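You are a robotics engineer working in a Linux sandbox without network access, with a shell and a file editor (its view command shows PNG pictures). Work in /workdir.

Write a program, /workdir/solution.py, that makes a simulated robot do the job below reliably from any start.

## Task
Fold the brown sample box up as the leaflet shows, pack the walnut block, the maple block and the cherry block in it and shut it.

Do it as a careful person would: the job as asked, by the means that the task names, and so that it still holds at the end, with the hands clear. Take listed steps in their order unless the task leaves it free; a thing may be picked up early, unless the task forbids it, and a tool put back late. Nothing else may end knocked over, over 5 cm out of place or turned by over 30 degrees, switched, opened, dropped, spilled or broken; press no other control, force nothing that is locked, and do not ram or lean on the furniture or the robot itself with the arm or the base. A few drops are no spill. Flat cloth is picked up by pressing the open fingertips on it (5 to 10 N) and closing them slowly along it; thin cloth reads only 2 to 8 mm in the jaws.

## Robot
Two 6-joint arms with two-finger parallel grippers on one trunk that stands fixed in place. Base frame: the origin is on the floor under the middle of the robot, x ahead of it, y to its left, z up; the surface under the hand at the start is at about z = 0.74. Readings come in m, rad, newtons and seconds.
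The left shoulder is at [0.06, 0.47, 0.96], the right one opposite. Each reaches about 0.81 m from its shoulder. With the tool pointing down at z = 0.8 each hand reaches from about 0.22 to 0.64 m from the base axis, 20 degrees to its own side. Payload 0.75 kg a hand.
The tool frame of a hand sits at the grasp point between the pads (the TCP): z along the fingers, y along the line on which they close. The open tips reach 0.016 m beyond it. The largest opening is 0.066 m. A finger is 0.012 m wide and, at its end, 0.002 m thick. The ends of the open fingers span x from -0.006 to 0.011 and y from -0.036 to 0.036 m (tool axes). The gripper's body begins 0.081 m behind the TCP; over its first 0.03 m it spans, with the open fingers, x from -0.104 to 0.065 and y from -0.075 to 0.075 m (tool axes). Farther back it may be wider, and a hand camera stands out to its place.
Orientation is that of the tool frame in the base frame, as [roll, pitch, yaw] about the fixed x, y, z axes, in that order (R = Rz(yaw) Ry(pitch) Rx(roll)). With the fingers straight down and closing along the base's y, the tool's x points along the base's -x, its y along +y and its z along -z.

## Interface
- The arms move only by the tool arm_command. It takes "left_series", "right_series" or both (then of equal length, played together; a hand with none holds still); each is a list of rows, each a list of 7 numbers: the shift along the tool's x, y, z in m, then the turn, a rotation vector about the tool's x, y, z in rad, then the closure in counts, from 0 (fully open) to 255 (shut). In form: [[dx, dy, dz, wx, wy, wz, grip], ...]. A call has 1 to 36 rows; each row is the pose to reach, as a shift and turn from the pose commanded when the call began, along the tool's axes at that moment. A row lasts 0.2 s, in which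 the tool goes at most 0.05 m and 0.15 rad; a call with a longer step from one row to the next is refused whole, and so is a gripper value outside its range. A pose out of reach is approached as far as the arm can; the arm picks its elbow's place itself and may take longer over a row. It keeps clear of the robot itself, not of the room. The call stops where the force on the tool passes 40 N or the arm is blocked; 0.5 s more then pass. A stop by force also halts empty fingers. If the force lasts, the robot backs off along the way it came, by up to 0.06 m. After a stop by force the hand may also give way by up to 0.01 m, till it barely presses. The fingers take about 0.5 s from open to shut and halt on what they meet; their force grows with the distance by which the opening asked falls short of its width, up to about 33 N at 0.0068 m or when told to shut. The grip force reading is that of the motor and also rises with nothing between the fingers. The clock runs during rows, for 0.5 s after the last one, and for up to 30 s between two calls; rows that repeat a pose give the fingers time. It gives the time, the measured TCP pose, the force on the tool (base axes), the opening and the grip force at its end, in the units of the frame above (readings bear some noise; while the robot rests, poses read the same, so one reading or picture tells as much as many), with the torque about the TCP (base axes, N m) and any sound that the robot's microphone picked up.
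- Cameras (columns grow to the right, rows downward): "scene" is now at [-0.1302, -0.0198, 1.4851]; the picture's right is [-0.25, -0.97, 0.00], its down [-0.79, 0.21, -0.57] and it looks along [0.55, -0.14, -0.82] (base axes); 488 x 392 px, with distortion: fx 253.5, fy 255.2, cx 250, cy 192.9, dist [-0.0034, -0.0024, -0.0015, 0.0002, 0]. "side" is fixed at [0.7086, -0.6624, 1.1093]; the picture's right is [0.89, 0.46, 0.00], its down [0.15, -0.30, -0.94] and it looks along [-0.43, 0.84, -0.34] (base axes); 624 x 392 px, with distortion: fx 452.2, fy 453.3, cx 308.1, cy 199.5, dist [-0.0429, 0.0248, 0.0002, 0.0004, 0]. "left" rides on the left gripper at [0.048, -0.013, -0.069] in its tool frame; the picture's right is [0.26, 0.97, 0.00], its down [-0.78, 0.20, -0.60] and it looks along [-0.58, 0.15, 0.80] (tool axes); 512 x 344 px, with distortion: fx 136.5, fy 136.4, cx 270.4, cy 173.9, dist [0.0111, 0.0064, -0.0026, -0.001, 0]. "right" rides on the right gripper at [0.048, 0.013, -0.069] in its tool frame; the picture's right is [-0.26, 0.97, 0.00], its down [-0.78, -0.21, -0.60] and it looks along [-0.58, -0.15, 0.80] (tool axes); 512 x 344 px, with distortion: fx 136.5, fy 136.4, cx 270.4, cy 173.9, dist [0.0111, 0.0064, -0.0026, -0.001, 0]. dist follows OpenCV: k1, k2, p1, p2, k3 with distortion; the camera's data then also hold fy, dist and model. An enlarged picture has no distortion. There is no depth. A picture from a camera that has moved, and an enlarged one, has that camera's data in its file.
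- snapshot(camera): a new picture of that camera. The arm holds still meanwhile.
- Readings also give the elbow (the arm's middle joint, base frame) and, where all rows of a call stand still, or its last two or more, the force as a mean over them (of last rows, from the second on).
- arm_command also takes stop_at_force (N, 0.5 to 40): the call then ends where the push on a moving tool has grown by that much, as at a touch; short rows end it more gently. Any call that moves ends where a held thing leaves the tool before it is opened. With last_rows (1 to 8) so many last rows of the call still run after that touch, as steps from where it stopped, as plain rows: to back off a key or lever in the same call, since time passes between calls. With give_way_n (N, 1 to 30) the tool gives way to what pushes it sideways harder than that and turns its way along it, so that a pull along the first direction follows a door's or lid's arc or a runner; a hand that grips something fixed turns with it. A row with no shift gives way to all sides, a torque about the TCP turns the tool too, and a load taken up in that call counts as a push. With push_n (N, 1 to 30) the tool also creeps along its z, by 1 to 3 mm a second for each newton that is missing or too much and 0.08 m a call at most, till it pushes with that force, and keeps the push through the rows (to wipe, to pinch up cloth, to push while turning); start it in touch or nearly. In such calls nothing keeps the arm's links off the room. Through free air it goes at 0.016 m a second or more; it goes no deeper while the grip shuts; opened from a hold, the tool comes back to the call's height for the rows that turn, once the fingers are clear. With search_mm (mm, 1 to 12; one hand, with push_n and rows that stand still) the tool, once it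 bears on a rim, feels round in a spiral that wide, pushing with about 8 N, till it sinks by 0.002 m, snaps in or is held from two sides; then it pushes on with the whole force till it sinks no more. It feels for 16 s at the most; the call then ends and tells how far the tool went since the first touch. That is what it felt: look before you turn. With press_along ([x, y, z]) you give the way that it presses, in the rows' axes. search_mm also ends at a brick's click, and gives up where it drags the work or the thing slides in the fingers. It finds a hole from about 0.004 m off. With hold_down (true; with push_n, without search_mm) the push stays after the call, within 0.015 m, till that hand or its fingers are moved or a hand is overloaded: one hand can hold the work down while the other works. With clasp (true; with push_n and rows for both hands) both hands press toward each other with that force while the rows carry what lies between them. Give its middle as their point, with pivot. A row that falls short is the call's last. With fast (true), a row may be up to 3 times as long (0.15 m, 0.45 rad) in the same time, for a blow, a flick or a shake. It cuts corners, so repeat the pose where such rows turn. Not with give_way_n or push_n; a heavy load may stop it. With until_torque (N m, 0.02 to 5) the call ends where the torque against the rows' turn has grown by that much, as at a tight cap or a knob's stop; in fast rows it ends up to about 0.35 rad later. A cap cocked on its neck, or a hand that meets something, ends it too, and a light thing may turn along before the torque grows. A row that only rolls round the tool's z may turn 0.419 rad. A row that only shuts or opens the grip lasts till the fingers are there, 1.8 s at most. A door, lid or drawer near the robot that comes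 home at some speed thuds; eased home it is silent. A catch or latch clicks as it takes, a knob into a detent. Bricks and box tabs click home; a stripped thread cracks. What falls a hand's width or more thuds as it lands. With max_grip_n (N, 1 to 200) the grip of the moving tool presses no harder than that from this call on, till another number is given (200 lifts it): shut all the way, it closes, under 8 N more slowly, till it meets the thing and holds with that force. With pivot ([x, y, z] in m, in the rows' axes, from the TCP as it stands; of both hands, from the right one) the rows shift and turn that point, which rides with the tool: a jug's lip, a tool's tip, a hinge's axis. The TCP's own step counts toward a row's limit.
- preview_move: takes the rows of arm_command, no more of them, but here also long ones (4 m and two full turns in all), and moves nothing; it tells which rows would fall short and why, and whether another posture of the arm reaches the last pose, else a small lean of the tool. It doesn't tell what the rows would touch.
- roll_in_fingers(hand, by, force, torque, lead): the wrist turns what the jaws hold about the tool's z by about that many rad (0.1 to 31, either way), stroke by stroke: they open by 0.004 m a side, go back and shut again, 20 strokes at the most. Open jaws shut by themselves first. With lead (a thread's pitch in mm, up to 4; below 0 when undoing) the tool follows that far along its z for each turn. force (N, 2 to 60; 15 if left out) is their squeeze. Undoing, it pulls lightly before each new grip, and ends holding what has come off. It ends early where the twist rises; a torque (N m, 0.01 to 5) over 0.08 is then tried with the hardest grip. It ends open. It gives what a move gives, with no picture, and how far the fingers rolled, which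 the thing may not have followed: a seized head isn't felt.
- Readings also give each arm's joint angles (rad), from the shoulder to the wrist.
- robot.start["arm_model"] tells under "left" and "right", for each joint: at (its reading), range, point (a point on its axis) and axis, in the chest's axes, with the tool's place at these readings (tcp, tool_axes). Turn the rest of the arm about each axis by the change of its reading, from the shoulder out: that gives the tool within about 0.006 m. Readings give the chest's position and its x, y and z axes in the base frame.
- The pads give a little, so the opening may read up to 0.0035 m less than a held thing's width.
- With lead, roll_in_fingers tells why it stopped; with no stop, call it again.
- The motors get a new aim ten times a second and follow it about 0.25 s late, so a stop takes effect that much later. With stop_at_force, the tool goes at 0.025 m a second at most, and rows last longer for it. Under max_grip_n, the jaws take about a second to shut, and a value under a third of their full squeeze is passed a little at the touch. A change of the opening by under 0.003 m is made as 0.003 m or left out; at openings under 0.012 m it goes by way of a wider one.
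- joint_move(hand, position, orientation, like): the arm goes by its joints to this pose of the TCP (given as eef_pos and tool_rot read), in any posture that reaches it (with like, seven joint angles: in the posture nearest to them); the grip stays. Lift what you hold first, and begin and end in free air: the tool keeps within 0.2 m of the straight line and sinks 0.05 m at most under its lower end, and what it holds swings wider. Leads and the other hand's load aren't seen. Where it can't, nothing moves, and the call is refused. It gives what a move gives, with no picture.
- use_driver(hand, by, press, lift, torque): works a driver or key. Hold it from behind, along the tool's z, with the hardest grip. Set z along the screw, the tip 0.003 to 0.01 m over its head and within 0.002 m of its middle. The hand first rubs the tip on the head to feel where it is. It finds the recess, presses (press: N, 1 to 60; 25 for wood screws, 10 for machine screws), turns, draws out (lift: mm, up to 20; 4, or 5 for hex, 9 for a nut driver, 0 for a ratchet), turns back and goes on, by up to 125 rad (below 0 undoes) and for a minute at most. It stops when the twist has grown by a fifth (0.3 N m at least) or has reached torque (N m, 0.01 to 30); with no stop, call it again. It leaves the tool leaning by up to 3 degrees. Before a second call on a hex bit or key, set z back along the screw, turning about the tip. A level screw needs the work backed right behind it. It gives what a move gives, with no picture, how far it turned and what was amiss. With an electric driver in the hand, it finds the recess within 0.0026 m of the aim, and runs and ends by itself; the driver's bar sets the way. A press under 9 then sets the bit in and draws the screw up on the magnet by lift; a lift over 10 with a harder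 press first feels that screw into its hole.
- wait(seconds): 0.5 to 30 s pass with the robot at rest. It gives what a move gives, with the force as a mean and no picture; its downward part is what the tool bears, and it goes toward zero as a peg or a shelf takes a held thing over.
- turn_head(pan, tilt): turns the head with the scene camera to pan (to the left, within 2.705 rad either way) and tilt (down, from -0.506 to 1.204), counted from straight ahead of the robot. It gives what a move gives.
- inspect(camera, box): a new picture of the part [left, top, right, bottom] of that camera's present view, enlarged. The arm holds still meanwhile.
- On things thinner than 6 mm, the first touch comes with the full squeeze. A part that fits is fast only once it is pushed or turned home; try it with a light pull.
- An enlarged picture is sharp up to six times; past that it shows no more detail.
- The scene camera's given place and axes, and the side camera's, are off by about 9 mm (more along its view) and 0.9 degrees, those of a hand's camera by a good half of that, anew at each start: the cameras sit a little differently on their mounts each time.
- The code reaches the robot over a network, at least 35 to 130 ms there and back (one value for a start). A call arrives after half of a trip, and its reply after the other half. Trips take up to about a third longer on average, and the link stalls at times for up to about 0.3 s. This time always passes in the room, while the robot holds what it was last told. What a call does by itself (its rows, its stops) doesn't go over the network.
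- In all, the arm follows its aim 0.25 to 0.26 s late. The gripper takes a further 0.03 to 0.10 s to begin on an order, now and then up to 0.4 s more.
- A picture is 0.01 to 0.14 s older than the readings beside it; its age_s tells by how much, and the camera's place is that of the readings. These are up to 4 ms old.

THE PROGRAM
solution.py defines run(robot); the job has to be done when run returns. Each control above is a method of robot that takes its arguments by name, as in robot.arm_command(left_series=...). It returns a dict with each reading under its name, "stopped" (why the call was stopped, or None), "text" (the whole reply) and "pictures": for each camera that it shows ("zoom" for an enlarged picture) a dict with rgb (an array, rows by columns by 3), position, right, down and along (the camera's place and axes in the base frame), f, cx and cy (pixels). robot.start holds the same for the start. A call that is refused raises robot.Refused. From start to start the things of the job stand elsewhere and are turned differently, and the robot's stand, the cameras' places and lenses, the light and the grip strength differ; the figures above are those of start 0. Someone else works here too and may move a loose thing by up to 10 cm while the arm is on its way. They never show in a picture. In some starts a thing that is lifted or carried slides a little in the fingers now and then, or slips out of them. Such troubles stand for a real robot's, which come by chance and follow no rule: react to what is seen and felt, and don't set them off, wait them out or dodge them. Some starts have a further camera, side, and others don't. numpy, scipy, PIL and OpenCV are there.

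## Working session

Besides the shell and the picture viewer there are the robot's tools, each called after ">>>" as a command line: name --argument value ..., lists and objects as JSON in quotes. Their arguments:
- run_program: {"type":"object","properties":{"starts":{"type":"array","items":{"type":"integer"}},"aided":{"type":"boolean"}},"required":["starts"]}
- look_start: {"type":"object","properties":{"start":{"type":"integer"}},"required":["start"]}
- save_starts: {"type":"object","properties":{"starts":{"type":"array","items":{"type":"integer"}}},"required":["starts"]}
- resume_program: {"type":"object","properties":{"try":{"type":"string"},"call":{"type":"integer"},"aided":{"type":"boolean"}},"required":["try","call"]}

Start 0 reads:
time: 0.0
left_eef_pos: [0.3407, 0.0981, 1.0033]
left_tool_rot: [3.131, -0.009, 3.142]
left_ft_force: [-0.2, -0.6, 0.9]
left_torque: [-0.03, -0.01, 0.03]
left_gripper_width: 0.066
left_gripper_force: 0.0
left_joint angles: [0.925, 0.389, 0.0, 1.222, 0.0, 1.546, 0.923]
left_elbow: [0.1618, 0.3352, 1.2151]
right_eef_pos: [0.3165, -0.1578, 1.0617]
right_tool_rot: [-3.134, -0.007, -3.141]
right_ft_force: [0.6, -0.6, 0.4]
right_torque: [0.02, 0.0, 0.03]
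right_gripper_width: 0.066
right_gripper_force: 0.0
right_joint angles: [0.881, 0.161, 0.0, 1.36, 0.002, 1.632, 0.881]
right_elbow: [0.1281, -0.3879, 1.247]
chest position: [-0.0002, -0.0, 0.96]
chest axes: [[1.0, -0.0002, 0.0], [0.0002, 1.0, 0.0], [0.0, 0.0, 1.0]]
head pan, tilt: [-0.253, 0.962]
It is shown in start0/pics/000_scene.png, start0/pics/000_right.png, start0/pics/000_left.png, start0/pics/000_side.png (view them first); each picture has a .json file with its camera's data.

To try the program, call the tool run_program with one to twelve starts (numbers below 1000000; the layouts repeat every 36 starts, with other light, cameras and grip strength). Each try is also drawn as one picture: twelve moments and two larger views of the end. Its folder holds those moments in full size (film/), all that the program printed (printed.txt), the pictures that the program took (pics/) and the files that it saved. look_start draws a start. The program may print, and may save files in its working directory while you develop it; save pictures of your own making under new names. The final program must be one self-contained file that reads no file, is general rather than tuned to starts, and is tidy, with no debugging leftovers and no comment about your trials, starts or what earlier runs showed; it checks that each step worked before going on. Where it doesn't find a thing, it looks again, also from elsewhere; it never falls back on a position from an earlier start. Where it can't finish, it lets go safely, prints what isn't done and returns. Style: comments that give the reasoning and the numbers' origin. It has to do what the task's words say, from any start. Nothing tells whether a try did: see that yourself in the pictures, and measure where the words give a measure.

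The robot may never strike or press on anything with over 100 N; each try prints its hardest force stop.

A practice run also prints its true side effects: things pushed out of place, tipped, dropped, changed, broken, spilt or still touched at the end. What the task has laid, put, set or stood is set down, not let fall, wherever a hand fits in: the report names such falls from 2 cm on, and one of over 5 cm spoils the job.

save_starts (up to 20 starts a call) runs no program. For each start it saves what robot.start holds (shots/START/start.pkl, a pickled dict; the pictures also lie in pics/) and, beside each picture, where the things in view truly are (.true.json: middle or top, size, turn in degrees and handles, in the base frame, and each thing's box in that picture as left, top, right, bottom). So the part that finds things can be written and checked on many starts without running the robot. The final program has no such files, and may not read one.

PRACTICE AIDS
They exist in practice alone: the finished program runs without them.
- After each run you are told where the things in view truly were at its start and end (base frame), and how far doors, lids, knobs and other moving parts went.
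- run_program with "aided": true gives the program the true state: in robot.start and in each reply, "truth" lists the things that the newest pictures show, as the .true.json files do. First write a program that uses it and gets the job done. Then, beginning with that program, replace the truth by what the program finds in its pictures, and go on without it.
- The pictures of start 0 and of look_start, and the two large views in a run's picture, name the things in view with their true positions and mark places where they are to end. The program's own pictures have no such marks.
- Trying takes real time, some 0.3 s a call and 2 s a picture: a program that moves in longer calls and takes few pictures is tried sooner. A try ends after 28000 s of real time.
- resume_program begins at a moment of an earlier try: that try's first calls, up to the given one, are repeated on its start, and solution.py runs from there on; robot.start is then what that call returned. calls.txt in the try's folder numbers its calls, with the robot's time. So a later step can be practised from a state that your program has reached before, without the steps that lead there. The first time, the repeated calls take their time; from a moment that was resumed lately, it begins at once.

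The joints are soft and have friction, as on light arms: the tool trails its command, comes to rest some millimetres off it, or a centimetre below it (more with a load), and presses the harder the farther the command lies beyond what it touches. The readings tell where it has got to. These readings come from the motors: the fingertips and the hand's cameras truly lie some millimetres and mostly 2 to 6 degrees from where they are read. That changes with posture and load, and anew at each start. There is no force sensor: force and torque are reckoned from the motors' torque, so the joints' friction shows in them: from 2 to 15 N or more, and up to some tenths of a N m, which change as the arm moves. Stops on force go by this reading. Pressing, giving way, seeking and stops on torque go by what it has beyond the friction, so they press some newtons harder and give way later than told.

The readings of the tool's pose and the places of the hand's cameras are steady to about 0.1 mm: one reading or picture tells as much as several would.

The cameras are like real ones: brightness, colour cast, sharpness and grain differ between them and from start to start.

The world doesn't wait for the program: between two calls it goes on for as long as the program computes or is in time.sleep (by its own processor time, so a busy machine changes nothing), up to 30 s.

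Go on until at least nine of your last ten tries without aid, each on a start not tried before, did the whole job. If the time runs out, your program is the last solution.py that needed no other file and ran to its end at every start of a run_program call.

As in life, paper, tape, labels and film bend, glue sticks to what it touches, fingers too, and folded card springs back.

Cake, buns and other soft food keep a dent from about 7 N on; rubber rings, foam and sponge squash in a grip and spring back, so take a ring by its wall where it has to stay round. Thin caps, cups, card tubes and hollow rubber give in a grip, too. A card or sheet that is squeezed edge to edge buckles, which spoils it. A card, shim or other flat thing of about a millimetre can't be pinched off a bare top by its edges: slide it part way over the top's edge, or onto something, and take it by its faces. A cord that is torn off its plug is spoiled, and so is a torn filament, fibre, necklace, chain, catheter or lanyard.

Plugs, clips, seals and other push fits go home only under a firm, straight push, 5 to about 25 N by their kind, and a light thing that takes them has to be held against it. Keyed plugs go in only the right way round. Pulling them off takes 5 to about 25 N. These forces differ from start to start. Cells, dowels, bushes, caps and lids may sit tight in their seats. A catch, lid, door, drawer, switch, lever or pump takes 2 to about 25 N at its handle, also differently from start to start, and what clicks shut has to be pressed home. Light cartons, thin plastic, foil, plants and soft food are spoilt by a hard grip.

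```bash
cd /workdir; ls -laR . | head -60; cat start0/pics/*.json; nproc; free -g; python3 -V; pip list 2>/dev/null
```

```text
.:
total 16
drwxr-xr-x  4 agent agent 4096 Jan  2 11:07 .
drwxr-xr-x 22 root  root  4096 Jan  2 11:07 ..
drwxr-xr-x  2 agent agent 4096 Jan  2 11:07 pics
drwxr-xr-x  3 agent agent 4096 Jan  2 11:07 start0

./pics:
total 8
drwxr-xr-x 2 agent agent 4096 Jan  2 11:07 .
drwxr-xr-x 4 agent agent 4096 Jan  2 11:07 ..

./start0:
total 12
drwxr-xr-x 3 agent agent 4096 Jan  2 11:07 .
drwxr-xr-x 4 agent agent 4096 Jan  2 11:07 ..
drwxr-xr-x 2 agent agent 4096 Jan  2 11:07 pics

./start0/pics:
total 1184
drwxr-xr-x 2 agent agent   4096 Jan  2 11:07 .
drwxr-xr-x 3 agent agent   4096 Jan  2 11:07 ..
-rw-r--r-- 1 agent agent    276 Jan  1  1970 000_left.json
-rw-r--r-- 1 agent agent 236940 Jan  1  1970 000_left.png
-rw-r--r-- 1 agent agent    277 Jan  1  1970 000_right.json
-rw-r--r-- 1 agent agent 291898 Jan  1  1970 000_right.png
-rw-r--r-- 1 agent agent    277 Jan  1  1970 000_scene.json
-rw-r--r-- 1 agent agent 266402 Jan  1  1970 000_scene.png
-rw-r--r-- 1 agent agent    276 Jan  1  1970 000_side.json
-rw-r--r-- 1 agent agent 382815 Jan  1  1970 000_side.png
{"position": [0.2935, 0.0858, 1.0728], "right": [-0.2547, 0.9669, 0.0134], "down": [0.7803, 0.1972, 0.5935], "along": [0.5712, 0.1616, -0.8047], "f": 136.5, "cx": 270.4, "cy": 173.9, "fy": 136.4, "dist": [0.0111, 0.0064, -0.0026, -0.001, 0], "model": "radial", "age_s": 0.016}{"position": [0.2701, -0.1446, 1.1319], "right": [0.256, 0.9666, -0.0081], "down": [0.7797, -0.2016, 0.5929], "along": [0.5715, -0.1581, -0.8053], "f": 136.5, "cx": 270.4, "cy": 173.9, "fy": 136.4, "dist": [0.0111, 0.0064, -0.0026, -0.001, 0], "model": "radial", "age_s": 0.03}{"position": [-0.1302, -0.0198, 1.4851], "right": [-0.2513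, -0.9679, 0.0], "down": [-0.7937, 0.206, -0.5724], "along": [0.554, -0.1438, -0.82], "f": 253.5, "cx": 250.0, "cy": 192.9, "fy": 255.2, "dist": [-0.0034, -0.0024, -0.0015, 0.0002, 0], "model": "radial", "age_s": 0.028}{"position": [0.7086, -0.6624, 1.1093], "right": [0.8891, 0.4577, 0.0], "down": [0.1535, -0.2982, -0.9421], "along": [-0.4312, 0.8376, -0.3353], "f": 452.2, "cx": 308.1, "cy": 199.5, "fy": 453.3, "dist": [-0.0429, 0.0248, 0.0002, 0.0004, 0], "model": "radial", "age_s": 0.103}2
               total        used        free      shared  buff/cache   available
Mem:               3           0           3           0           0           3
Swap:              0           0           0
Python 3.13.15
```

View /workdir/start0/pics/000_scene.png

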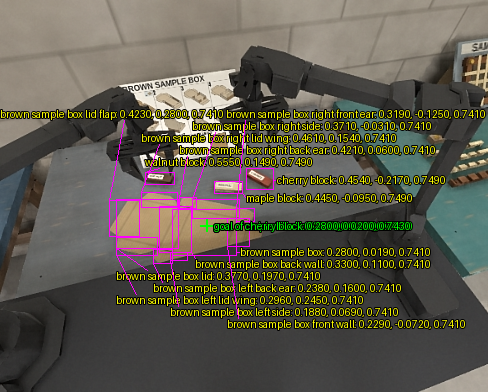

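View /workdir/start0/pics/000_right.png

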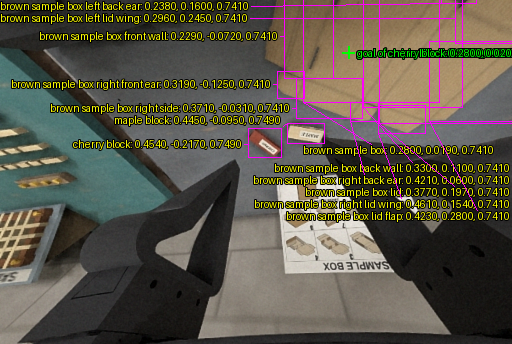

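View /workdir/start0/pics/000_left.png

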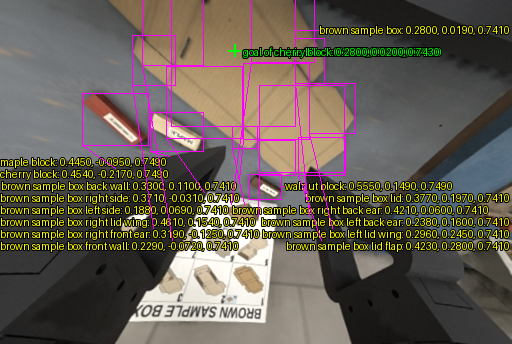

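View /workdir/start0/pics/000_side.png

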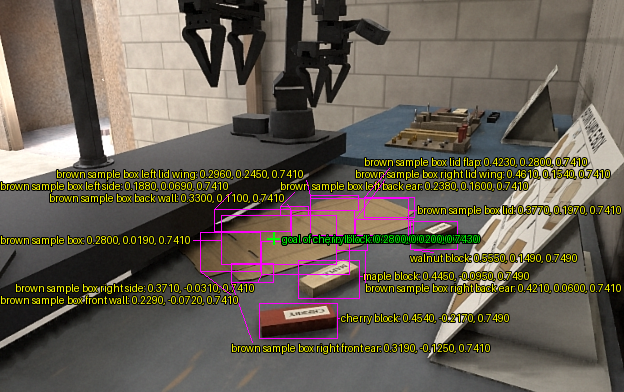

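>>> save_starts --starts '[0,1,2,3,4,5,6,7,8,9,10,11]'

```text
shots/0: start.pkl, pics/000_scene.true.json, pics/000_right.true.json, pics/000_left.true.json, pics/000_side.true.json
shots/1: start.pkl, pics/000_scene.true.json, pics/000_right.true.json, pics/000_left.true.json, pics/000_side.true.json
shots/2: start.pkl, pics/000_scene.true.json, pics/000_right.true.json, pics/000_left.true.json, pics/000_side.true.json
shots/3: start.pkl, pics/000_scene.true.json, pics/000_right.true.json, pics/000_left.true.json, pics/000_side.true.json
shots/4: start.pkl, pics/000_scene.true.json, pics/000_right.true.json, pics/000_left.true.json, pics/000_side.true.json
shots/5: start.pkl, pics/000_scene.true.json, pics/000_right.true.json, pics/000_left.true.json, pics/000_side.true.json
shots/6: start.pkl, pics/000_scene.true.json, pics/000_right.true.json, pics/000_left.true.json, pics/000_side.true.json
shots/7: start.pkl, pics/000_scene.true.json, pics/000_right.true.json, pics/000_left.true.json, pics/000_side.true.json
shots/8: start.pkl, pics/000_scene.true.json, pics/000_right.true.json, pics/000_left.true.json, pics/000_side.true.json
shots/9: start.pkl, pics/000_scene.true.json, pics/000_right.true.json, pics/000_left.true.json, pics/000_side.true.json
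shots/10: start.pkl, pics/000_scene.true.json, pics/000_right.true.json, pics/000_left.true.json, pics/000_side.true.json
shots/11: start.pkl, pics/000_scene.true.json, pics/000_right.true.json, pics/000_left.true.json, pics/000_side.true.json
```

```bash
cd /workdir; ls -R shots | head -40; cat shots/0/pics/*scene*.true.json; python3 -c "
import pickle
d=pickle.load(open('shots/0/start.pkl','rb'))
for k,v in d.items():
    if k!='pictures': print(k, v)
print({k:list(v.keys()) for k,v in d['pictures'].items()})
"; python3 -c "import cv2, scipy, numpy, PIL; print(cv2.__version__, scipy.__version__, numpy.__version__, PIL.__version__)"; python3 -c "import mujoco"; python3 -c "import matplotlib"; which gcc g++ cc
```

```text
shots:
0
1
10
11
2
3
4
5
6
7
8
9

shots/0:
pics
start.pkl

shots/0/pics:
000_left.json
000_left.png
000_left.true.json
000_right.json
000_right.png
000_right.true.json
000_scene.json
000_scene.png
000_scene.true.json
000_side.json
000_side.png
000_side.true.json

shots/1:
pics
start.pkl

shots/1/pics:
000_left.json
000_left.png
000_left.true.json
{"time_s": 0.0, "things": [{"name": "brown sample box", "centre": [0.28, 0.019, 0.741], "size": [0.163, 0.163, 0.003], "yaw": -29.0, "tilt": 0, "foot_top_z": [0.74, 0.743], "box": [172, 209, 236, 255]}, {"name": "walnut block", "centre": [0.555, 0.149, 0.749], "size": [0.1, 0.036, 0.018], "yaw": -113.0, "tilt": 0, "foot_top_z": [0.74, 0.758], "box": [145, 172, 174, 184]}, {"name": "brown sample box inside", "top": [0.28, 0.02, 0.743], "size": [0.136, 0.126], "yaw": -29.0}, {"name": "maple block", "centre": [0.445, -0.095, 0.749], "size": [0.1, 0.036, 0.018], "yaw": -111.0, "tilt": 0, "foot_top_z": [0.74, 0.758], "box": [214, 181, 242, 193]}, {"name": "cherry block", "centre": [0.454, -0.217, 0.749], "size": [0.1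, 0.036, 0.018], "yaw": -141.0, "tilt": 0, "foot_top_z": [0.74, 0.758], "box": [246, 168, 273, 189]}, {"name": "brown sample box back wall", "centre": [0.33, 0.11, 0.741], "moves": "turns", "axis": [0.88, -0.48, 0.0], "pivot": [0.319, 0.091, 0.741], "now": -0.0, "shut_open": [90.0, 0.0], "box": [159, 206, 191, 252]}, {"name": "brown sample box right back ear", "centre": [0.421, 0.06, 0.741], "handles": [[0.426, 0.079, 0.741]], "moves": "turns", "axis": [0.88, -0.48, 0.0], "pivot": [0.409, 0.037, 0.741], "now": 0.0, "shut_open": [90.0, 0.0], "box": [179, 197, 196, 208]}, {"name": "brown sample box lid", "centre": [0.377, 0.197, 0.741], "moves": "turns", "axis": [0.88, -0.48, 0.0], "pivot": [0.341, 0.13, 0.741], "now": 0.0, "shut_open": [90.0, 0.0], "box": [116, 199, 178, 248]}, {"name": "brown sample box left back ear", "centre": [0.238, 0.16, 0.741], "handles": [[0.256, 0.172, 0.741]], "moves": "turns", "axis": [0.88, -0.48, 0.0], "pivot": [0.225, 0.138, 0.741], "now": 0.0, "shut_open": [90.0, 0.0], "box": [153, 249, 172, 263]}, {"name": "brown sample box right lid wing", "centre": [0.461, 0.154, 0.741], "handles": [[0.477, 0.158, 0.741]], "moves": "turns", "axis": [-0.48, -0.88, 0.0], "pivot": [0.445, 0.16, 0.741], "now": 0.0, "shut_open": [90.0, 0.0], "box": [141, 192, 177, 207]}, {"name": "brown sample box right side", "centre": [0.371, -0.031, 0.741], "moves": "turns", "axis": [-0.48, -0.88, 0.0], "pivot": [0.351, -0.02, 0.741], "now": 0.0, "shut_open": [90.0, 0.0], "box": [192, 199, 239, 218]}, {"name": "brown sample box left lid wing", "centre": [0.296, 0.245, 0.741], "handles": [[0.291, 0.26, 0.741]], "moves": "turns", "axis": [0.48, 0.88, 0.0], "pivot": [0.31, 0.234, 0.741], "now": 0.0, "shut_open": [90.0, 0.0], "box": [116, 237, 157, 255]}, {"name": "brown sample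 box left side", "centre": [0.188, 0.069, 0.741], "moves": "turns", "axis": [0.48, 0.88, 0.0], "pivot": [0.208, 0.058, 0.741], "now": 0.0, "shut_open": [90.0, 0.0], "box": [170, 252, 187, 260]}, {"name": "brown sample box right front ear", "centre": [0.319, -0.125, 0.741], "handles": [[0.305, -0.142, 0.741]], "moves": "turns", "axis": [-0.88, 0.48, 0.0], "pivot": [0.334, -0.1, 0.741], "now": -0.0, "shut_open": [90.0, 0.0], "box": [236, 208, 254, 221]}, {"name": "brown sample box lid flap", "centre": [0.423, 0.28, 0.741], "handles": [[0.428, 0.29, 0.741]], "moves": "turns", "axis": [0.88, -0.48, 0.0], "pivot": [0.414, 0.264, 0.741], "now": 0.0, "shut_open": [90.0, 0.0], "box": [109, 200, 139, 236]}, {"name": "brown sample box front wall", "centre": [0.229, -0.072, 0.741], "moves": "turns", "axis": [-0.88, 0.48, 0.0], "pivot": [0.24, -0.053, 0.741], "now": -0.0, "shut_open": [90.0, 0.0], "box": [227, 218, 249, 246]}]}stopped None
text time: 0.0
left_eef_pos: [0.3407, 0.0981, 1.0033]
left_tool_rot: [3.131, -0.009, 3.142]
left_ft_force: [-0.2, -0.6, 0.9]
left_torque: [-0.03, -0.01, 0.03]
left_gripper_width: 0.066
left_gripper_force: 0.0
left_joint angles: [0.925, 0.389, 0.0, 1.222, 0.0, 1.546, 0.923]
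left_elbow: [0.1618, 0.3352, 1.2151]
right_eef_pos: [0.3165, -0.1578, 1.0617]
right_tool_rot: [-3.134, -0.007, -3.141]
right_ft_force: [0.6, -0.6, 0.4]
right_torque: [0.02, 0.0, 0.03]
right_gripper_width: 0.066
right_gripper_force: 0.0
right_joint angles: [0.881, 0.161, 0.0, 1.36, 0.002, 1.632, 0.881]
right_elbow: [0.1281, -0.3879, 1.247]
chest position: [-0.0002, -0.0, 0.96]
chest axes: [[1.0, -0.0002, 0.0], [0.0002, 1.0, 0.0], [0.0, 0.0, 1.0]]
head pan, tilt: [-0.253, 0.962]
time 0.0
left_eef_pos [0.3407, 0.0981, 1.0033]
left_tool_rot [3.131, -0.009, 3.142]
left_ft_force [-0.2, -0.6, 0.9]
left_torque [-0.03, -0.01, 0.03]
left_gripper_width 0.066
left_gripper_force 0.0
left_joint angles [0.925, 0.389, 0.0, 1.222, 0.0, 1.546, 0.923]
left_elbow [0.1618, 0.3352, 1.2151]
right_eef_pos [0.3165, -0.1578, 1.0617]
right_tool_rot [-3.134, -0.007, -3.141]
right_ft_force [0.6, -0.6, 0.4]
right_torque [0.02, 0.0, 0.03]
right_gripper_width 0.066
right_gripper_force 0.0
right_joint angles [0.881, 0.161, 0.0, 1.36, 0.002, 1.632, 0.881]
right_elbow [0.1281, -0.3879, 1.247]
chest position [-0.0002, -0.0, 0.96]
chest axes [[1.0, -0.0002, 0.0], [0.0002, 1.0, 0.0], [0.0, 0.0, 1.0]]
head pan, tilt [-0.253, 0.962]
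arm_model {'left': {'at': [0.92468, 0.38851, 0.0, 1.22173, 0.00017, 1.54566, 0.92363], 'range': [[-3.05433, 3.05433], [-1.81514, 1.22173], [0.0, 0.0], [0.03491, 3.10669], [-3.05433, 3.05433], [-1.8326, 2.19911], [-3.05433, 3.05433]], 'point': [[0.06, 0.47, -0.0481], [0.06, 0.47, 0.0], [0.06, 0.47, 0.0], [0.1616, 0.3353, 0.2551], [0.282, 0.1757, 0.2472], [0.3421, 0.0959, 0.2433], [0.3412, 0.0971, 0.1385]], 'axis': [[0.0, 0.0, -1.0], [0.7984, 0.6022, 0.0], [0.0, 0.0, 0.0], [0.7984, 0.6022, 0.0], [-0.6017, 0.7978, 0.0394], [0.7984, 0.6022, -0.0002], [0.0088, -0.0113, 0.9999]], 'slides': [False, False, False, False, False, False, False], 'tcp': [0.3404, 0.0982, 0.0435], 'tool_axes': [[-1.0, 0.0002, 0.008], [0.0003, 0.9999, 0.0113], [-0.008, 0.0113, -0.9999]]}, 'right': {'at': [0.88209, 0.16057, 0.0, 1.36014, 0.00192, 1.63153, 0.88052], 'range': [[-3.05433, 3.05433], [-1.81514, 1.22173], [0.0, 0.0], [0.03491, 3.10669], [-3.05433, 3.05433], [-1.8326, 2.19911], [-3.05433, 3.05433]], 'point': [[0.06, -0.47, -0.048], [0.06, -0.47, 0.0], [0.06, -0.47, 0.0], [0.1278, -0.3876, 0.2866], [0.2548, -0.2334, 0.2967], [0.3183, -0.1563, 0.3017], [0.3174, -0.157, 0.1969]], 'axis': [[0.0, 0.0, 1.0], [-0.772, 0.6356, 0.0], [0.0, 0.0, 0.0], [-0.772, 0.6356, 0.0], [0.6348, 0.7711, 0.0502], [-0.7721, 0.6355, 0.0019], [-0.0081, -0.0069, -0.9999]], 'slides': [False, False, False, False, False, False, False], 'tcp': [0.3167, -0.1577, 0.1019], 'tool_axes': [[-1.0, -0.0007, 0.0073], [-0.0008, 1.0, -0.0069], [-0.0073, -0.0069, -0.9999]]}}
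{'scene': ['position', 'right', 'down', 'along', 'f', 'cx', 'cy', 'fy', 'dist', 'model', 'age_s', 'rgb'], 'right': ['position', 'right', 'down', 'along', 'f', 'cx', 'cy', 'fy', 'dist', 'model', 'age_s', 'rgb'], 'left': ['position', 'right', 'down', 'along', 'f', 'cx', 'cy', 'fy', 'dist', 'model', 'age_s', 'rgb'], 'side': ['position', 'right', 'down', 'along', 'f', 'cx', 'cy', 'fy', 'dist', 'model', 'age_s', 'rgb']}
4.12.0 1.16.1 2.3.5 12.3.0Traceback (most recent call last):
  File "<string>", line 1, in <module>
    import matplotlib
ModuleNotFoundError: No module named 'matplotlib'
which: no gcc in (/usr/local/sbin:/usr/local/bin:/usr/sbin:/usr/bin:/sbin:/bin)
which: no g++ in (/usr/local/sbin:/usr/local/bin:/usr/sbin:/usr/bin:/sbin:/bin)
which: no cc in (/usr/local/sbin:/usr/local/bin:/usr/sbin:/usr/bin:/sbin:/bin)
```

```bash
cd /workdir; python3 -c "import mujoco; print(mujoco.__version__)"; python3 -c "
import importlib.metadata as m
print(sorted((d.metadata['Name'], d.version) for d in m.distributions()))"
cat > solution.py <<'EOF'
import numpy as np
def run(robot):
    r = robot.turn_head(pan=0.0, tilt=0.8)
    print(r['text'])
    print(r['pictures'].keys())
    r = robot.snapshot(camera='scene')
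    r = robot.inspect(camera='scene', box=[150, 90, 330, 230])
    print(r['text'])
    r = robot.inspect(camera='left', box=[120, 200, 290, 330])
    r = robot.inspect(camera='right', box=[260, 160, 410, 285])
EOF
python3 - <<'EOF'
from PIL import Image
ims=[Image.open(f'/workdir/shots/{i}/pics/000_scene.png') for i in range(12)]
print([im.size for im in ims])
w,h=488,392
M=Image.new('RGB',(w*4,h*3))
for i,im in enumerate(ims): M.paste(im,((i%4)*w,(i//4)*h))
M.save('/workdir/m.png')
EOF
```

```text
3.10.0
[('PyOpenGL', '3.1.10'), ('absl-py', '2.2.2'), ('etils', '1.12.0'), ('fsspec', '2024.12.0'), ('glfw', '2.10.0'), ('importlib_resources', '6.4.4'), ('mujoco', '3.10.0'), ('numpy', '2.3.5'), ('opencv-python-headless', '4.12.0.88'), ('pillow', '12.3.0'), ('scipy', '1.16.1'), ('typing_extensions', '4.15.0'), ('zipp', '3.21.0')]
[(488, 392), (488, 392), (488, 392), (488, 392), (488, 392), (488, 392), (488, 392), (488, 392), (488, 392), (488, 392), (488, 392), (488, 392)]
```

View /workdir/m.png

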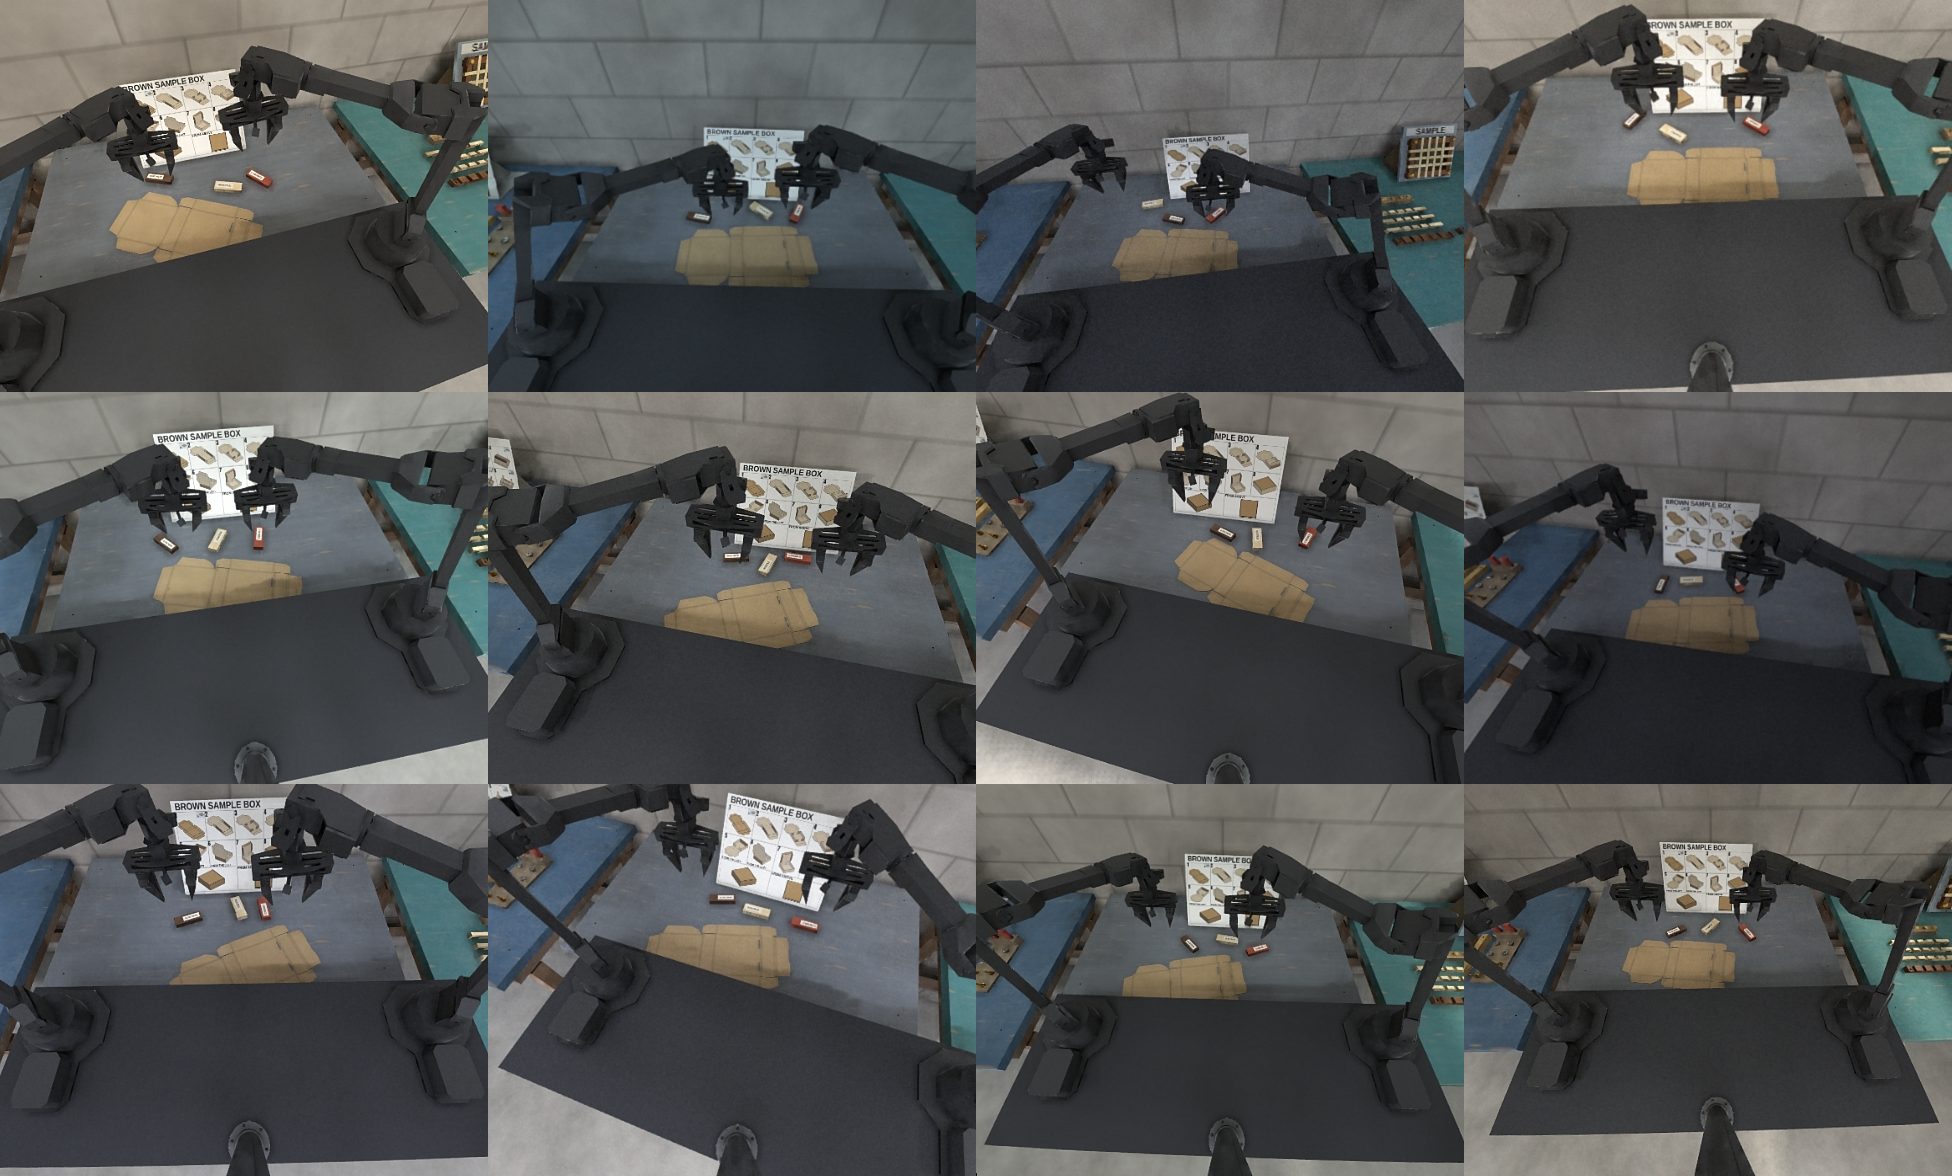

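>>> run_program --starts '[0]' --aided true

```text
start 0: the program ran to its end; ended at 2 s after 5 calls; force stops 0; side effects: none; picture: runs/002_start0/film.png
truly, at the start (base frame, m): brown sample box middle [0.28, 0.019, 0.741], turned -29.0 degrees; walnut block middle [0.555, 0.149, 0.749], turned -113.0 degrees; brown sample box inside top [0.28, 0.02, 0.743], turned -29.0 degrees; maple block middle [0.445, -0.095, 0.749], turned -111.0 degrees; cherry block middle [0.454, -0.217, 0.749], turned -141.0 degrees; brown sample box back wall middle [0.33, 0.11, 0.741], turned to -0.0 degrees (shut 90.0, open 0.0); brown sample box right back ear middle [0.421, 0.06, 0.741], turned to 0.0 degrees (shut 90.0, open 0.0); brown sample box lid middle [0.377, 0.197, 0.741], turned to 0.0 degrees (shut 90.0, open 0.0); brown sample box left back ear middle [0.238, 0.16, 0.741], turned to 0.0 degrees (shut 90.0, open 0.0); brown sample box right lid wing middle [0.461, 0.154, 0.741], turned to 0.0 degrees (shut 90.0, open 0.0); brown sample box right side middle [0.371, -0.031, 0.741], turned to 0.0 degrees (shut 90.0, open 0.0); brown sample box left lid wing middle [0.296, 0.245, 0.741], turned to 0.0 degrees (shut 90.0, open 0.0); brown sample box left side middle [0.188, 0.069, 0.741], turned to 0.0 degrees (shut 90.0, open 0.0); brown sample box right front ear middle [0.319, -0.125, 0.741], turned to -0.0 degrees (shut 90.0, open 0.0); brown sample box lid flap middle [0.423, 0.28, 0.741], turned to 0.0 degrees (shut 90.0, open 0.0); brown sample box front wall middle [0.229, -0.072, 0.741], turned to -0.0 degrees (shut 90.0, open 0.0)
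truly, at the end (base frame, m): brown sample box middle [0.28, 0.019, 0.741], turned -29.0 degrees; walnut block middle [0.555, 0.149, 0.749], turned -113.0 degrees; brown sample box inside top [0.28, 0.02, 0.743], turned -29.0 degrees; maple block middle [0.445, -0.095, 0.749], turned -111.0 degrees; cherry block middle [0.454, -0.217, 0.749], turned -141.0 degrees; brown sample box back wall middle [0.33, 0.11, 0.741], turned to -0.0 degrees (shut 90.0, open 0.0); brown sample box right back ear middle [0.421, 0.06, 0.741], turned to 0.0 degrees (shut 90.0, open 0.0); brown sample box lid middle [0.377, 0.197, 0.741], turned to 0.0 degrees (shut 90.0, open 0.0); brown sample box left back ear middle [0.238, 0.16, 0.741], turned to 0.0 degrees (shut 90.0, open 0.0); brown sample box right lid wing middle [0.461, 0.154, 0.741], turned to 0.0 degrees (shut 90.0, open 0.0); brown sample box right side middle [0.371, -0.031, 0.741], turned to 0.0 degrees (shut 90.0, open 0.0); brown sample box left lid wing middle [0.296, 0.245, 0.741], turned to 0.0 degrees (shut 90.0, open 0.0); brown sample box left side middle [0.188, 0.069, 0.741], turned to 0.0 degrees (shut 90.0, open 0.0); brown sample box right front ear middle [0.319, -0.125, 0.741], turned to -0.0 degrees (shut 90.0, open 0.0); brown sample box lid flap middle [0.423, 0.28, 0.741], turned to 0.0 degrees (shut 90.0, open 0.0); brown sample box front wall middle [0.229, -0.072, 0.741], turned to -0.0 degrees (shut 90.0, open 0.0)
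truly, parts that move: brown sample box back wall turns from 90 (shut) to 0 (open) degrees: -0 at the start, -0 to -0 on the way, -0 at the end; brown sample box right back ear turns from 90 (shut) to 0 (open) degrees: 0 at the start, 0 to 0 on the way, 0 at the end; brown sample box lid turns from 90 (shut) to 0 (open) degrees: 0 at the start, 0 to 0 on the way, 0 at the end; brown sample box left back ear turns from 90 (shut) to 0 (open) degrees: 0 at the start, 0 to 0 on the way, 0 at the end; brown sample box right lid wing turns from 90 (shut) to 0 (open) degrees: 0 at the start, 0 to 0 on the way, 0 at the end; brown sample box right side turns from 90 (shut) to 0 (open) degrees: 0 at the start, 0 to 0 on the way, 0 at the end; brown sample box left lid wing turns from 90 (shut) to 0 (open) degrees: 0 at the start, 0 to 0 on the way, 0 at the end; brown sample box left side turns from 90 (shut) to 0 (open) degrees: 0 at the start, 0 to 0 on the way, 0 at the end
time: 1.2
left_eef_pos: [0.3406, 0.0982, 1.0033]
left_tool_rot: [3.131, -0.009, 3.142]
left_ft_force: [5.9, -9.1, 4.1]
left_torque: [0.28, 0.06, 0.0]
left_gripper_width: 0.066
left_gripper_force: 0.1
left_joint angles: [0.925, 0.389, 0.0, 1.222, 0.0, 1.546, 0.923]
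left_elbow: [0.1618, 0.3352, 1.2151]
right_eef_pos: [0.3165, -0.1578, 1.0617]
right_tool_rot: [-3.134, -0.007, -3.141]
right_ft_force: [-4.2, -4.3, -4.3]
right_torque: [0.2, -0.16, 0.02]
right_gripper_width: 0.066
right_gripper_force: 0.1
right_joint angles: [0.881, 0.161, 0.0, 1.36, 0.002, 1.632, 0.881]
right_elbow: [0.1281, -0.3879, 1.247]
chest position: [-0.0002, -0.0, 0.96]
chest axes: [[1.0, 0.0, 0.0], [0.0, 1.0, 0.0], [0.0, 0.0, 1.0]]
head pan, tilt: [-0.003, 0.801]
dict_keys([])
2.71 times; it has an f, cx and cy of its own
```

```bash
cd /workdir; ls runs/*; cat > solution.py <<'EOF'
import numpy as np
def run(robot):
    L=[[0,0.04*i,0,0,0,0,0] for i in range(1,7)]
    R=[[0,-0.035*i,0,0,0,0,0] for i in range(1,7)]
    r = robot.arm_command(left_series=L, right_series=R)
    print(r['text']); print(r['pictures'].keys())
    r = robot.turn_head(pan=0.0, tilt=0.7)
    r = robot.snapshot(camera='scene')
    p = r['pictures']['scene']
    def proj(P):
        d=np.array(P)-p['position']
        z=d@p['along']
        return p['cx']+p['f']*(d@p['right'])/z, p['cy']+p['f']*(d@p['down'])/z
    print(proj([0.7,0,0.85]))
    u,v=proj([0.7,0.02,0.85])
    u=int(u);v=int(v)
    r = robot.inspect(camera='scene', box=[u-75, v-60, u+75, v+60])
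    print(r['text'])
    for du in (-30,30):
        for dv in (-22,22):
            r = robot.inspect(camera='scene', box=[u+du-38, v+dv-30, u+du+38, v+dv+30])
    u,v=proj([0.33,0.1,0.74])
    u=int(u);v=int(v)
    r = robot.inspect(camera='scene', box=[u-90, v-60, u+90, v+60])
EOF
```

```text
calls.txt
film
film.png
pics
printed.txt
solution.py
```

>>> run_program --starts '[0]' --aided true

```text
start 0: the program ran to its end; ended at 4 s after 9 calls; force stops 0; side effects: none; picture: runs/003_start0/film.png
truly, at the start (base frame, m): brown sample box middle [0.28, 0.019, 0.741], turned -29.0 degrees; walnut block middle [0.555, 0.149, 0.749], turned -113.0 degrees; brown sample box inside top [0.28, 0.02, 0.743], turned -29.0 degrees; maple block middle [0.445, -0.095, 0.749], turned -111.0 degrees; cherry block middle [0.454, -0.217, 0.749], turned -141.0 degrees; brown sample box back wall middle [0.33, 0.11, 0.741], turned to -0.0 degrees (shut 90.0, open 0.0); brown sample box right back ear middle [0.421, 0.06, 0.741], turned to 0.0 degrees (shut 90.0, open 0.0); brown sample box lid middle [0.377, 0.197, 0.741], turned to 0.0 degrees (shut 90.0, open 0.0); brown sample box left back ear middle [0.238, 0.16, 0.741], turned to 0.0 degrees (shut 90.0, open 0.0); brown sample box right lid wing middle [0.461, 0.154, 0.741], turned to 0.0 degrees (shut 90.0, open 0.0); brown sample box right side middle [0.371, -0.031, 0.741], turned to 0.0 degrees (shut 90.0, open 0.0); brown sample box left lid wing middle [0.296, 0.245, 0.741], turned to 0.0 degrees (shut 90.0, open 0.0); brown sample box left side middle [0.188, 0.069, 0.741], turned to 0.0 degrees (shut 90.0, open 0.0); brown sample box right front ear middle [0.319, -0.125,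 0.741], turned to -0.0 degrees (shut 90.0, open 0.0); brown sample box lid flap middle [0.423, 0.28, 0.741], turned to 0.0 degrees (shut 90.0, open 0.0); brown sample box front wall middle [0.229, -0.072, 0.741], turned to -0.0 degrees (shut 90.0, open 0.0)
truly, at the end (base frame, m): brown sample box middle [0.28, 0.019, 0.741], turned -29.0 degrees; walnut block middle [0.555, 0.149, 0.749], turned -113.0 degrees; brown sample box inside top [0.28, 0.02, 0.743], turned -29.0 degrees; maple block middle [0.445, -0.095, 0.749], turned -111.0 degrees; cherry block middle [0.454, -0.217, 0.749], turned -141.0 degrees; brown sample box lid flap middle [0.423, 0.28, 0.741], turned to 0.0 degrees (shut 90.0, open 0.0); brown sample box left lid wing middle [0.296, 0.245, 0.741], turned to 0.0 degrees (shut 90.0, open 0.0); brown sample box lid middle [0.377, 0.197, 0.741], turned to 0.0 degrees (shut 90.0, open 0.0); brown sample box left back ear middle [0.238, 0.16, 0.741], turned to 0.0 degrees (shut 90.0, open 0.0); brown sample box right lid wing middle [0.461, 0.154, 0.741], turned to 0.0 degrees (shut 90.0, open 0.0); brown sample box back wall middle [0.33, 0.11, 0.741], turned to -0.0 degrees (shut 90.0, open 0.0); brown sample box right back ear middle [0.421, 0.06, 0.741], turned to 0.0 degrees (shut 90.0, open 0.0); brown sample box right front ear middle [0.319, -0.125, 0.741], turned to -0.0 degrees (shut 90.0, open 0.0); brown sample box left side middle [0.188, 0.069, 0.741], turned to 0.0 degrees (shut 90.0, open 0.0); brown sample box inner wall middle [0.205, -0.117, 0.741], turned to 0.0 degrees (shut 90.0, open 0.0); brown sample box wall top middle [0.217, -0.095, 0.741], turned to -0.0 degrees (shut 90.0, open 0.0)
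truly, parts that move: brown sample box back wall turns from 90 (shut) to 0 (open) degrees: -0 at the start, -0 to -0 on the way, -0 at the end; brown sample box right back ear turns from 90 (shut) to 0 (open) degrees: 0 at the start, 0 to 0 on the way, 0 at the end; brown sample box lid turns from 90 (shut) to 0 (open) degrees: 0 at the start, 0 to 0 on the way, 0 at the end; brown sample box left back ear turns from 90 (shut) to 0 (open) degrees: 0 at the start, 0 to 0 on the way, 0 at the end; brown sample box right lid wing turns from 90 (shut) to 0 (open) degrees: 0 at the start, 0 to 0 on the way, 0 at the end; brown sample box right side turns from 90 (shut) to 0 (open) degrees: 0 at the start, 0 to 0 on the way, 0 at the end; brown sample box left lid wing turns from 90 (shut) to 0 (open) degrees: 0 at the start, 0 to 0 on the way, 0 at the end; brown sample box left side turns from 90 (shut) to 0 (open) degrees: 0 at the start, 0 to 0 on the way, 0 at the end
time: 1.8
left_eef_pos: [0.3414, 0.3374, 1.0037]
left_tool_rot: [3.135, -0.023, 3.14]
left_ft_force: [10.8, -6.9, 2.7]
left_torque: [0.18, 0.25, 0.01]
left_gripper_width: 0.066
left_gripper_force: 0.1
left_joint angles: [0.438, -0.124, 0.0, 1.901, 0.003, 1.388, 0.433]
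left_elbow: [0.0801, 0.461, 1.265]
right_eef_pos: [0.3188, -0.3668, 1.0611]
right_tool_rot: [-3.138, -0.019, -3.14]
right_ft_force: [12.2, 5.5, 5.5]
right_torque: [0.01, -0.06, -0.01]
right_gripper_width: 0.066
right_gripper_force: 0.1
right_joint angles: [0.377, -0.253, 0.0, 1.84, 0.005, 1.574, 0.374]
right_elbow: [0.044, -0.476, 1.2649]
left joints allow a turn about the tool's z of: [3.491, -2.618]
right joints allow a turn about the tool's z of: [2.618, -3.316]
chest position: [-0.0002, -0.0, 0.96]
chest axes: [[1.0, 0.0, 0.0], [0.0, 1.0, 0.0], [0.0, 0.0, 1.0]]
head pan, tilt: [-0.253, 0.962]
dict_keys([])
(np.float64(249.84239331820427), np.float64(188.3227503436765))
3.25 times; it has an f, cx and cy of its own
```

```bash
cd /workdir; ls runs/003_start0/*; cat runs/003_start0/calls.txt; python3 - <<'EOF'
from PIL import Image
import glob
fs=sorted(glob.glob('/workdir/runs/003_start0/pics/*zoom*.png'))
print(fs)
ims=[Image.open(f) for f in fs]
print([i.size for i in ims])
w,h=ims[1].size
M=Image.new('RGB',(w*2,h*2))
for i,im in enumerate(ims[1:5]): M.paste(im,((i//2)*w,(i%2)*h))
M=M.resize((w*4,h*4),Image.LANCZOS)
M.save('/workdir/m.png')
ims[-1].resize((ims[-1].size[0]*3,ims[-1].size[1]*3),Image.LANCZOS).save('/workdir/m2.png')
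EOF
```

```text
runs/003_start0/calls.txt
runs/003_start0/film.png
runs/003_start0/printed.txt
runs/003_start0/solution.py

runs/003_start0/film:
00_0s.png
01_0s.png
02_0s.png
03_3s.png
04_3s.png
05_3s.png
06_3s.png
07_3s.png
08_3s.png
09_4s.png
10_4s.png
11_4s.png

runs/003_start0/pics:
000_left.json
000_left.png
000_right.json
000_right.png
000_scene.json
000_scene.png
000_side.json
000_side.png
003_scene.json
003_scene.png
004_zoom.json
004_zoom.png
005_zoom.json
005_zoom.png
006_zoom.json
006_zoom.png
007_zoom.json
007_zoom.png
008_zoom.json
008_zoom.png
009_zoom.json
009_zoom.png
1 1.8 s arm_command
2 3.0 s turn_head
3 3.1 s snapshot
4 3.1 s inspect
5 3.2 s inspect
6 3.3 s inspect
7 3.4 s inspect
8 3.4 s inspect
9 3.5 s inspect
['/workdir/runs/003_start0/pics/004_zoom.png', '/workdir/runs/003_start0/pics/005_zoom.png', '/workdir/runs/003_start0/pics/006_zoom.png', '/workdir/runs/003_start0/pics/007_zoom.png', '/workdir/runs/003_start0/pics/008_zoom.png', '/workdir/runs/003_start0/pics/009_zoom.png']
[(488, 392), (488, 392), (488, 392), (488, 392), (488, 392), (488, 392)]
```

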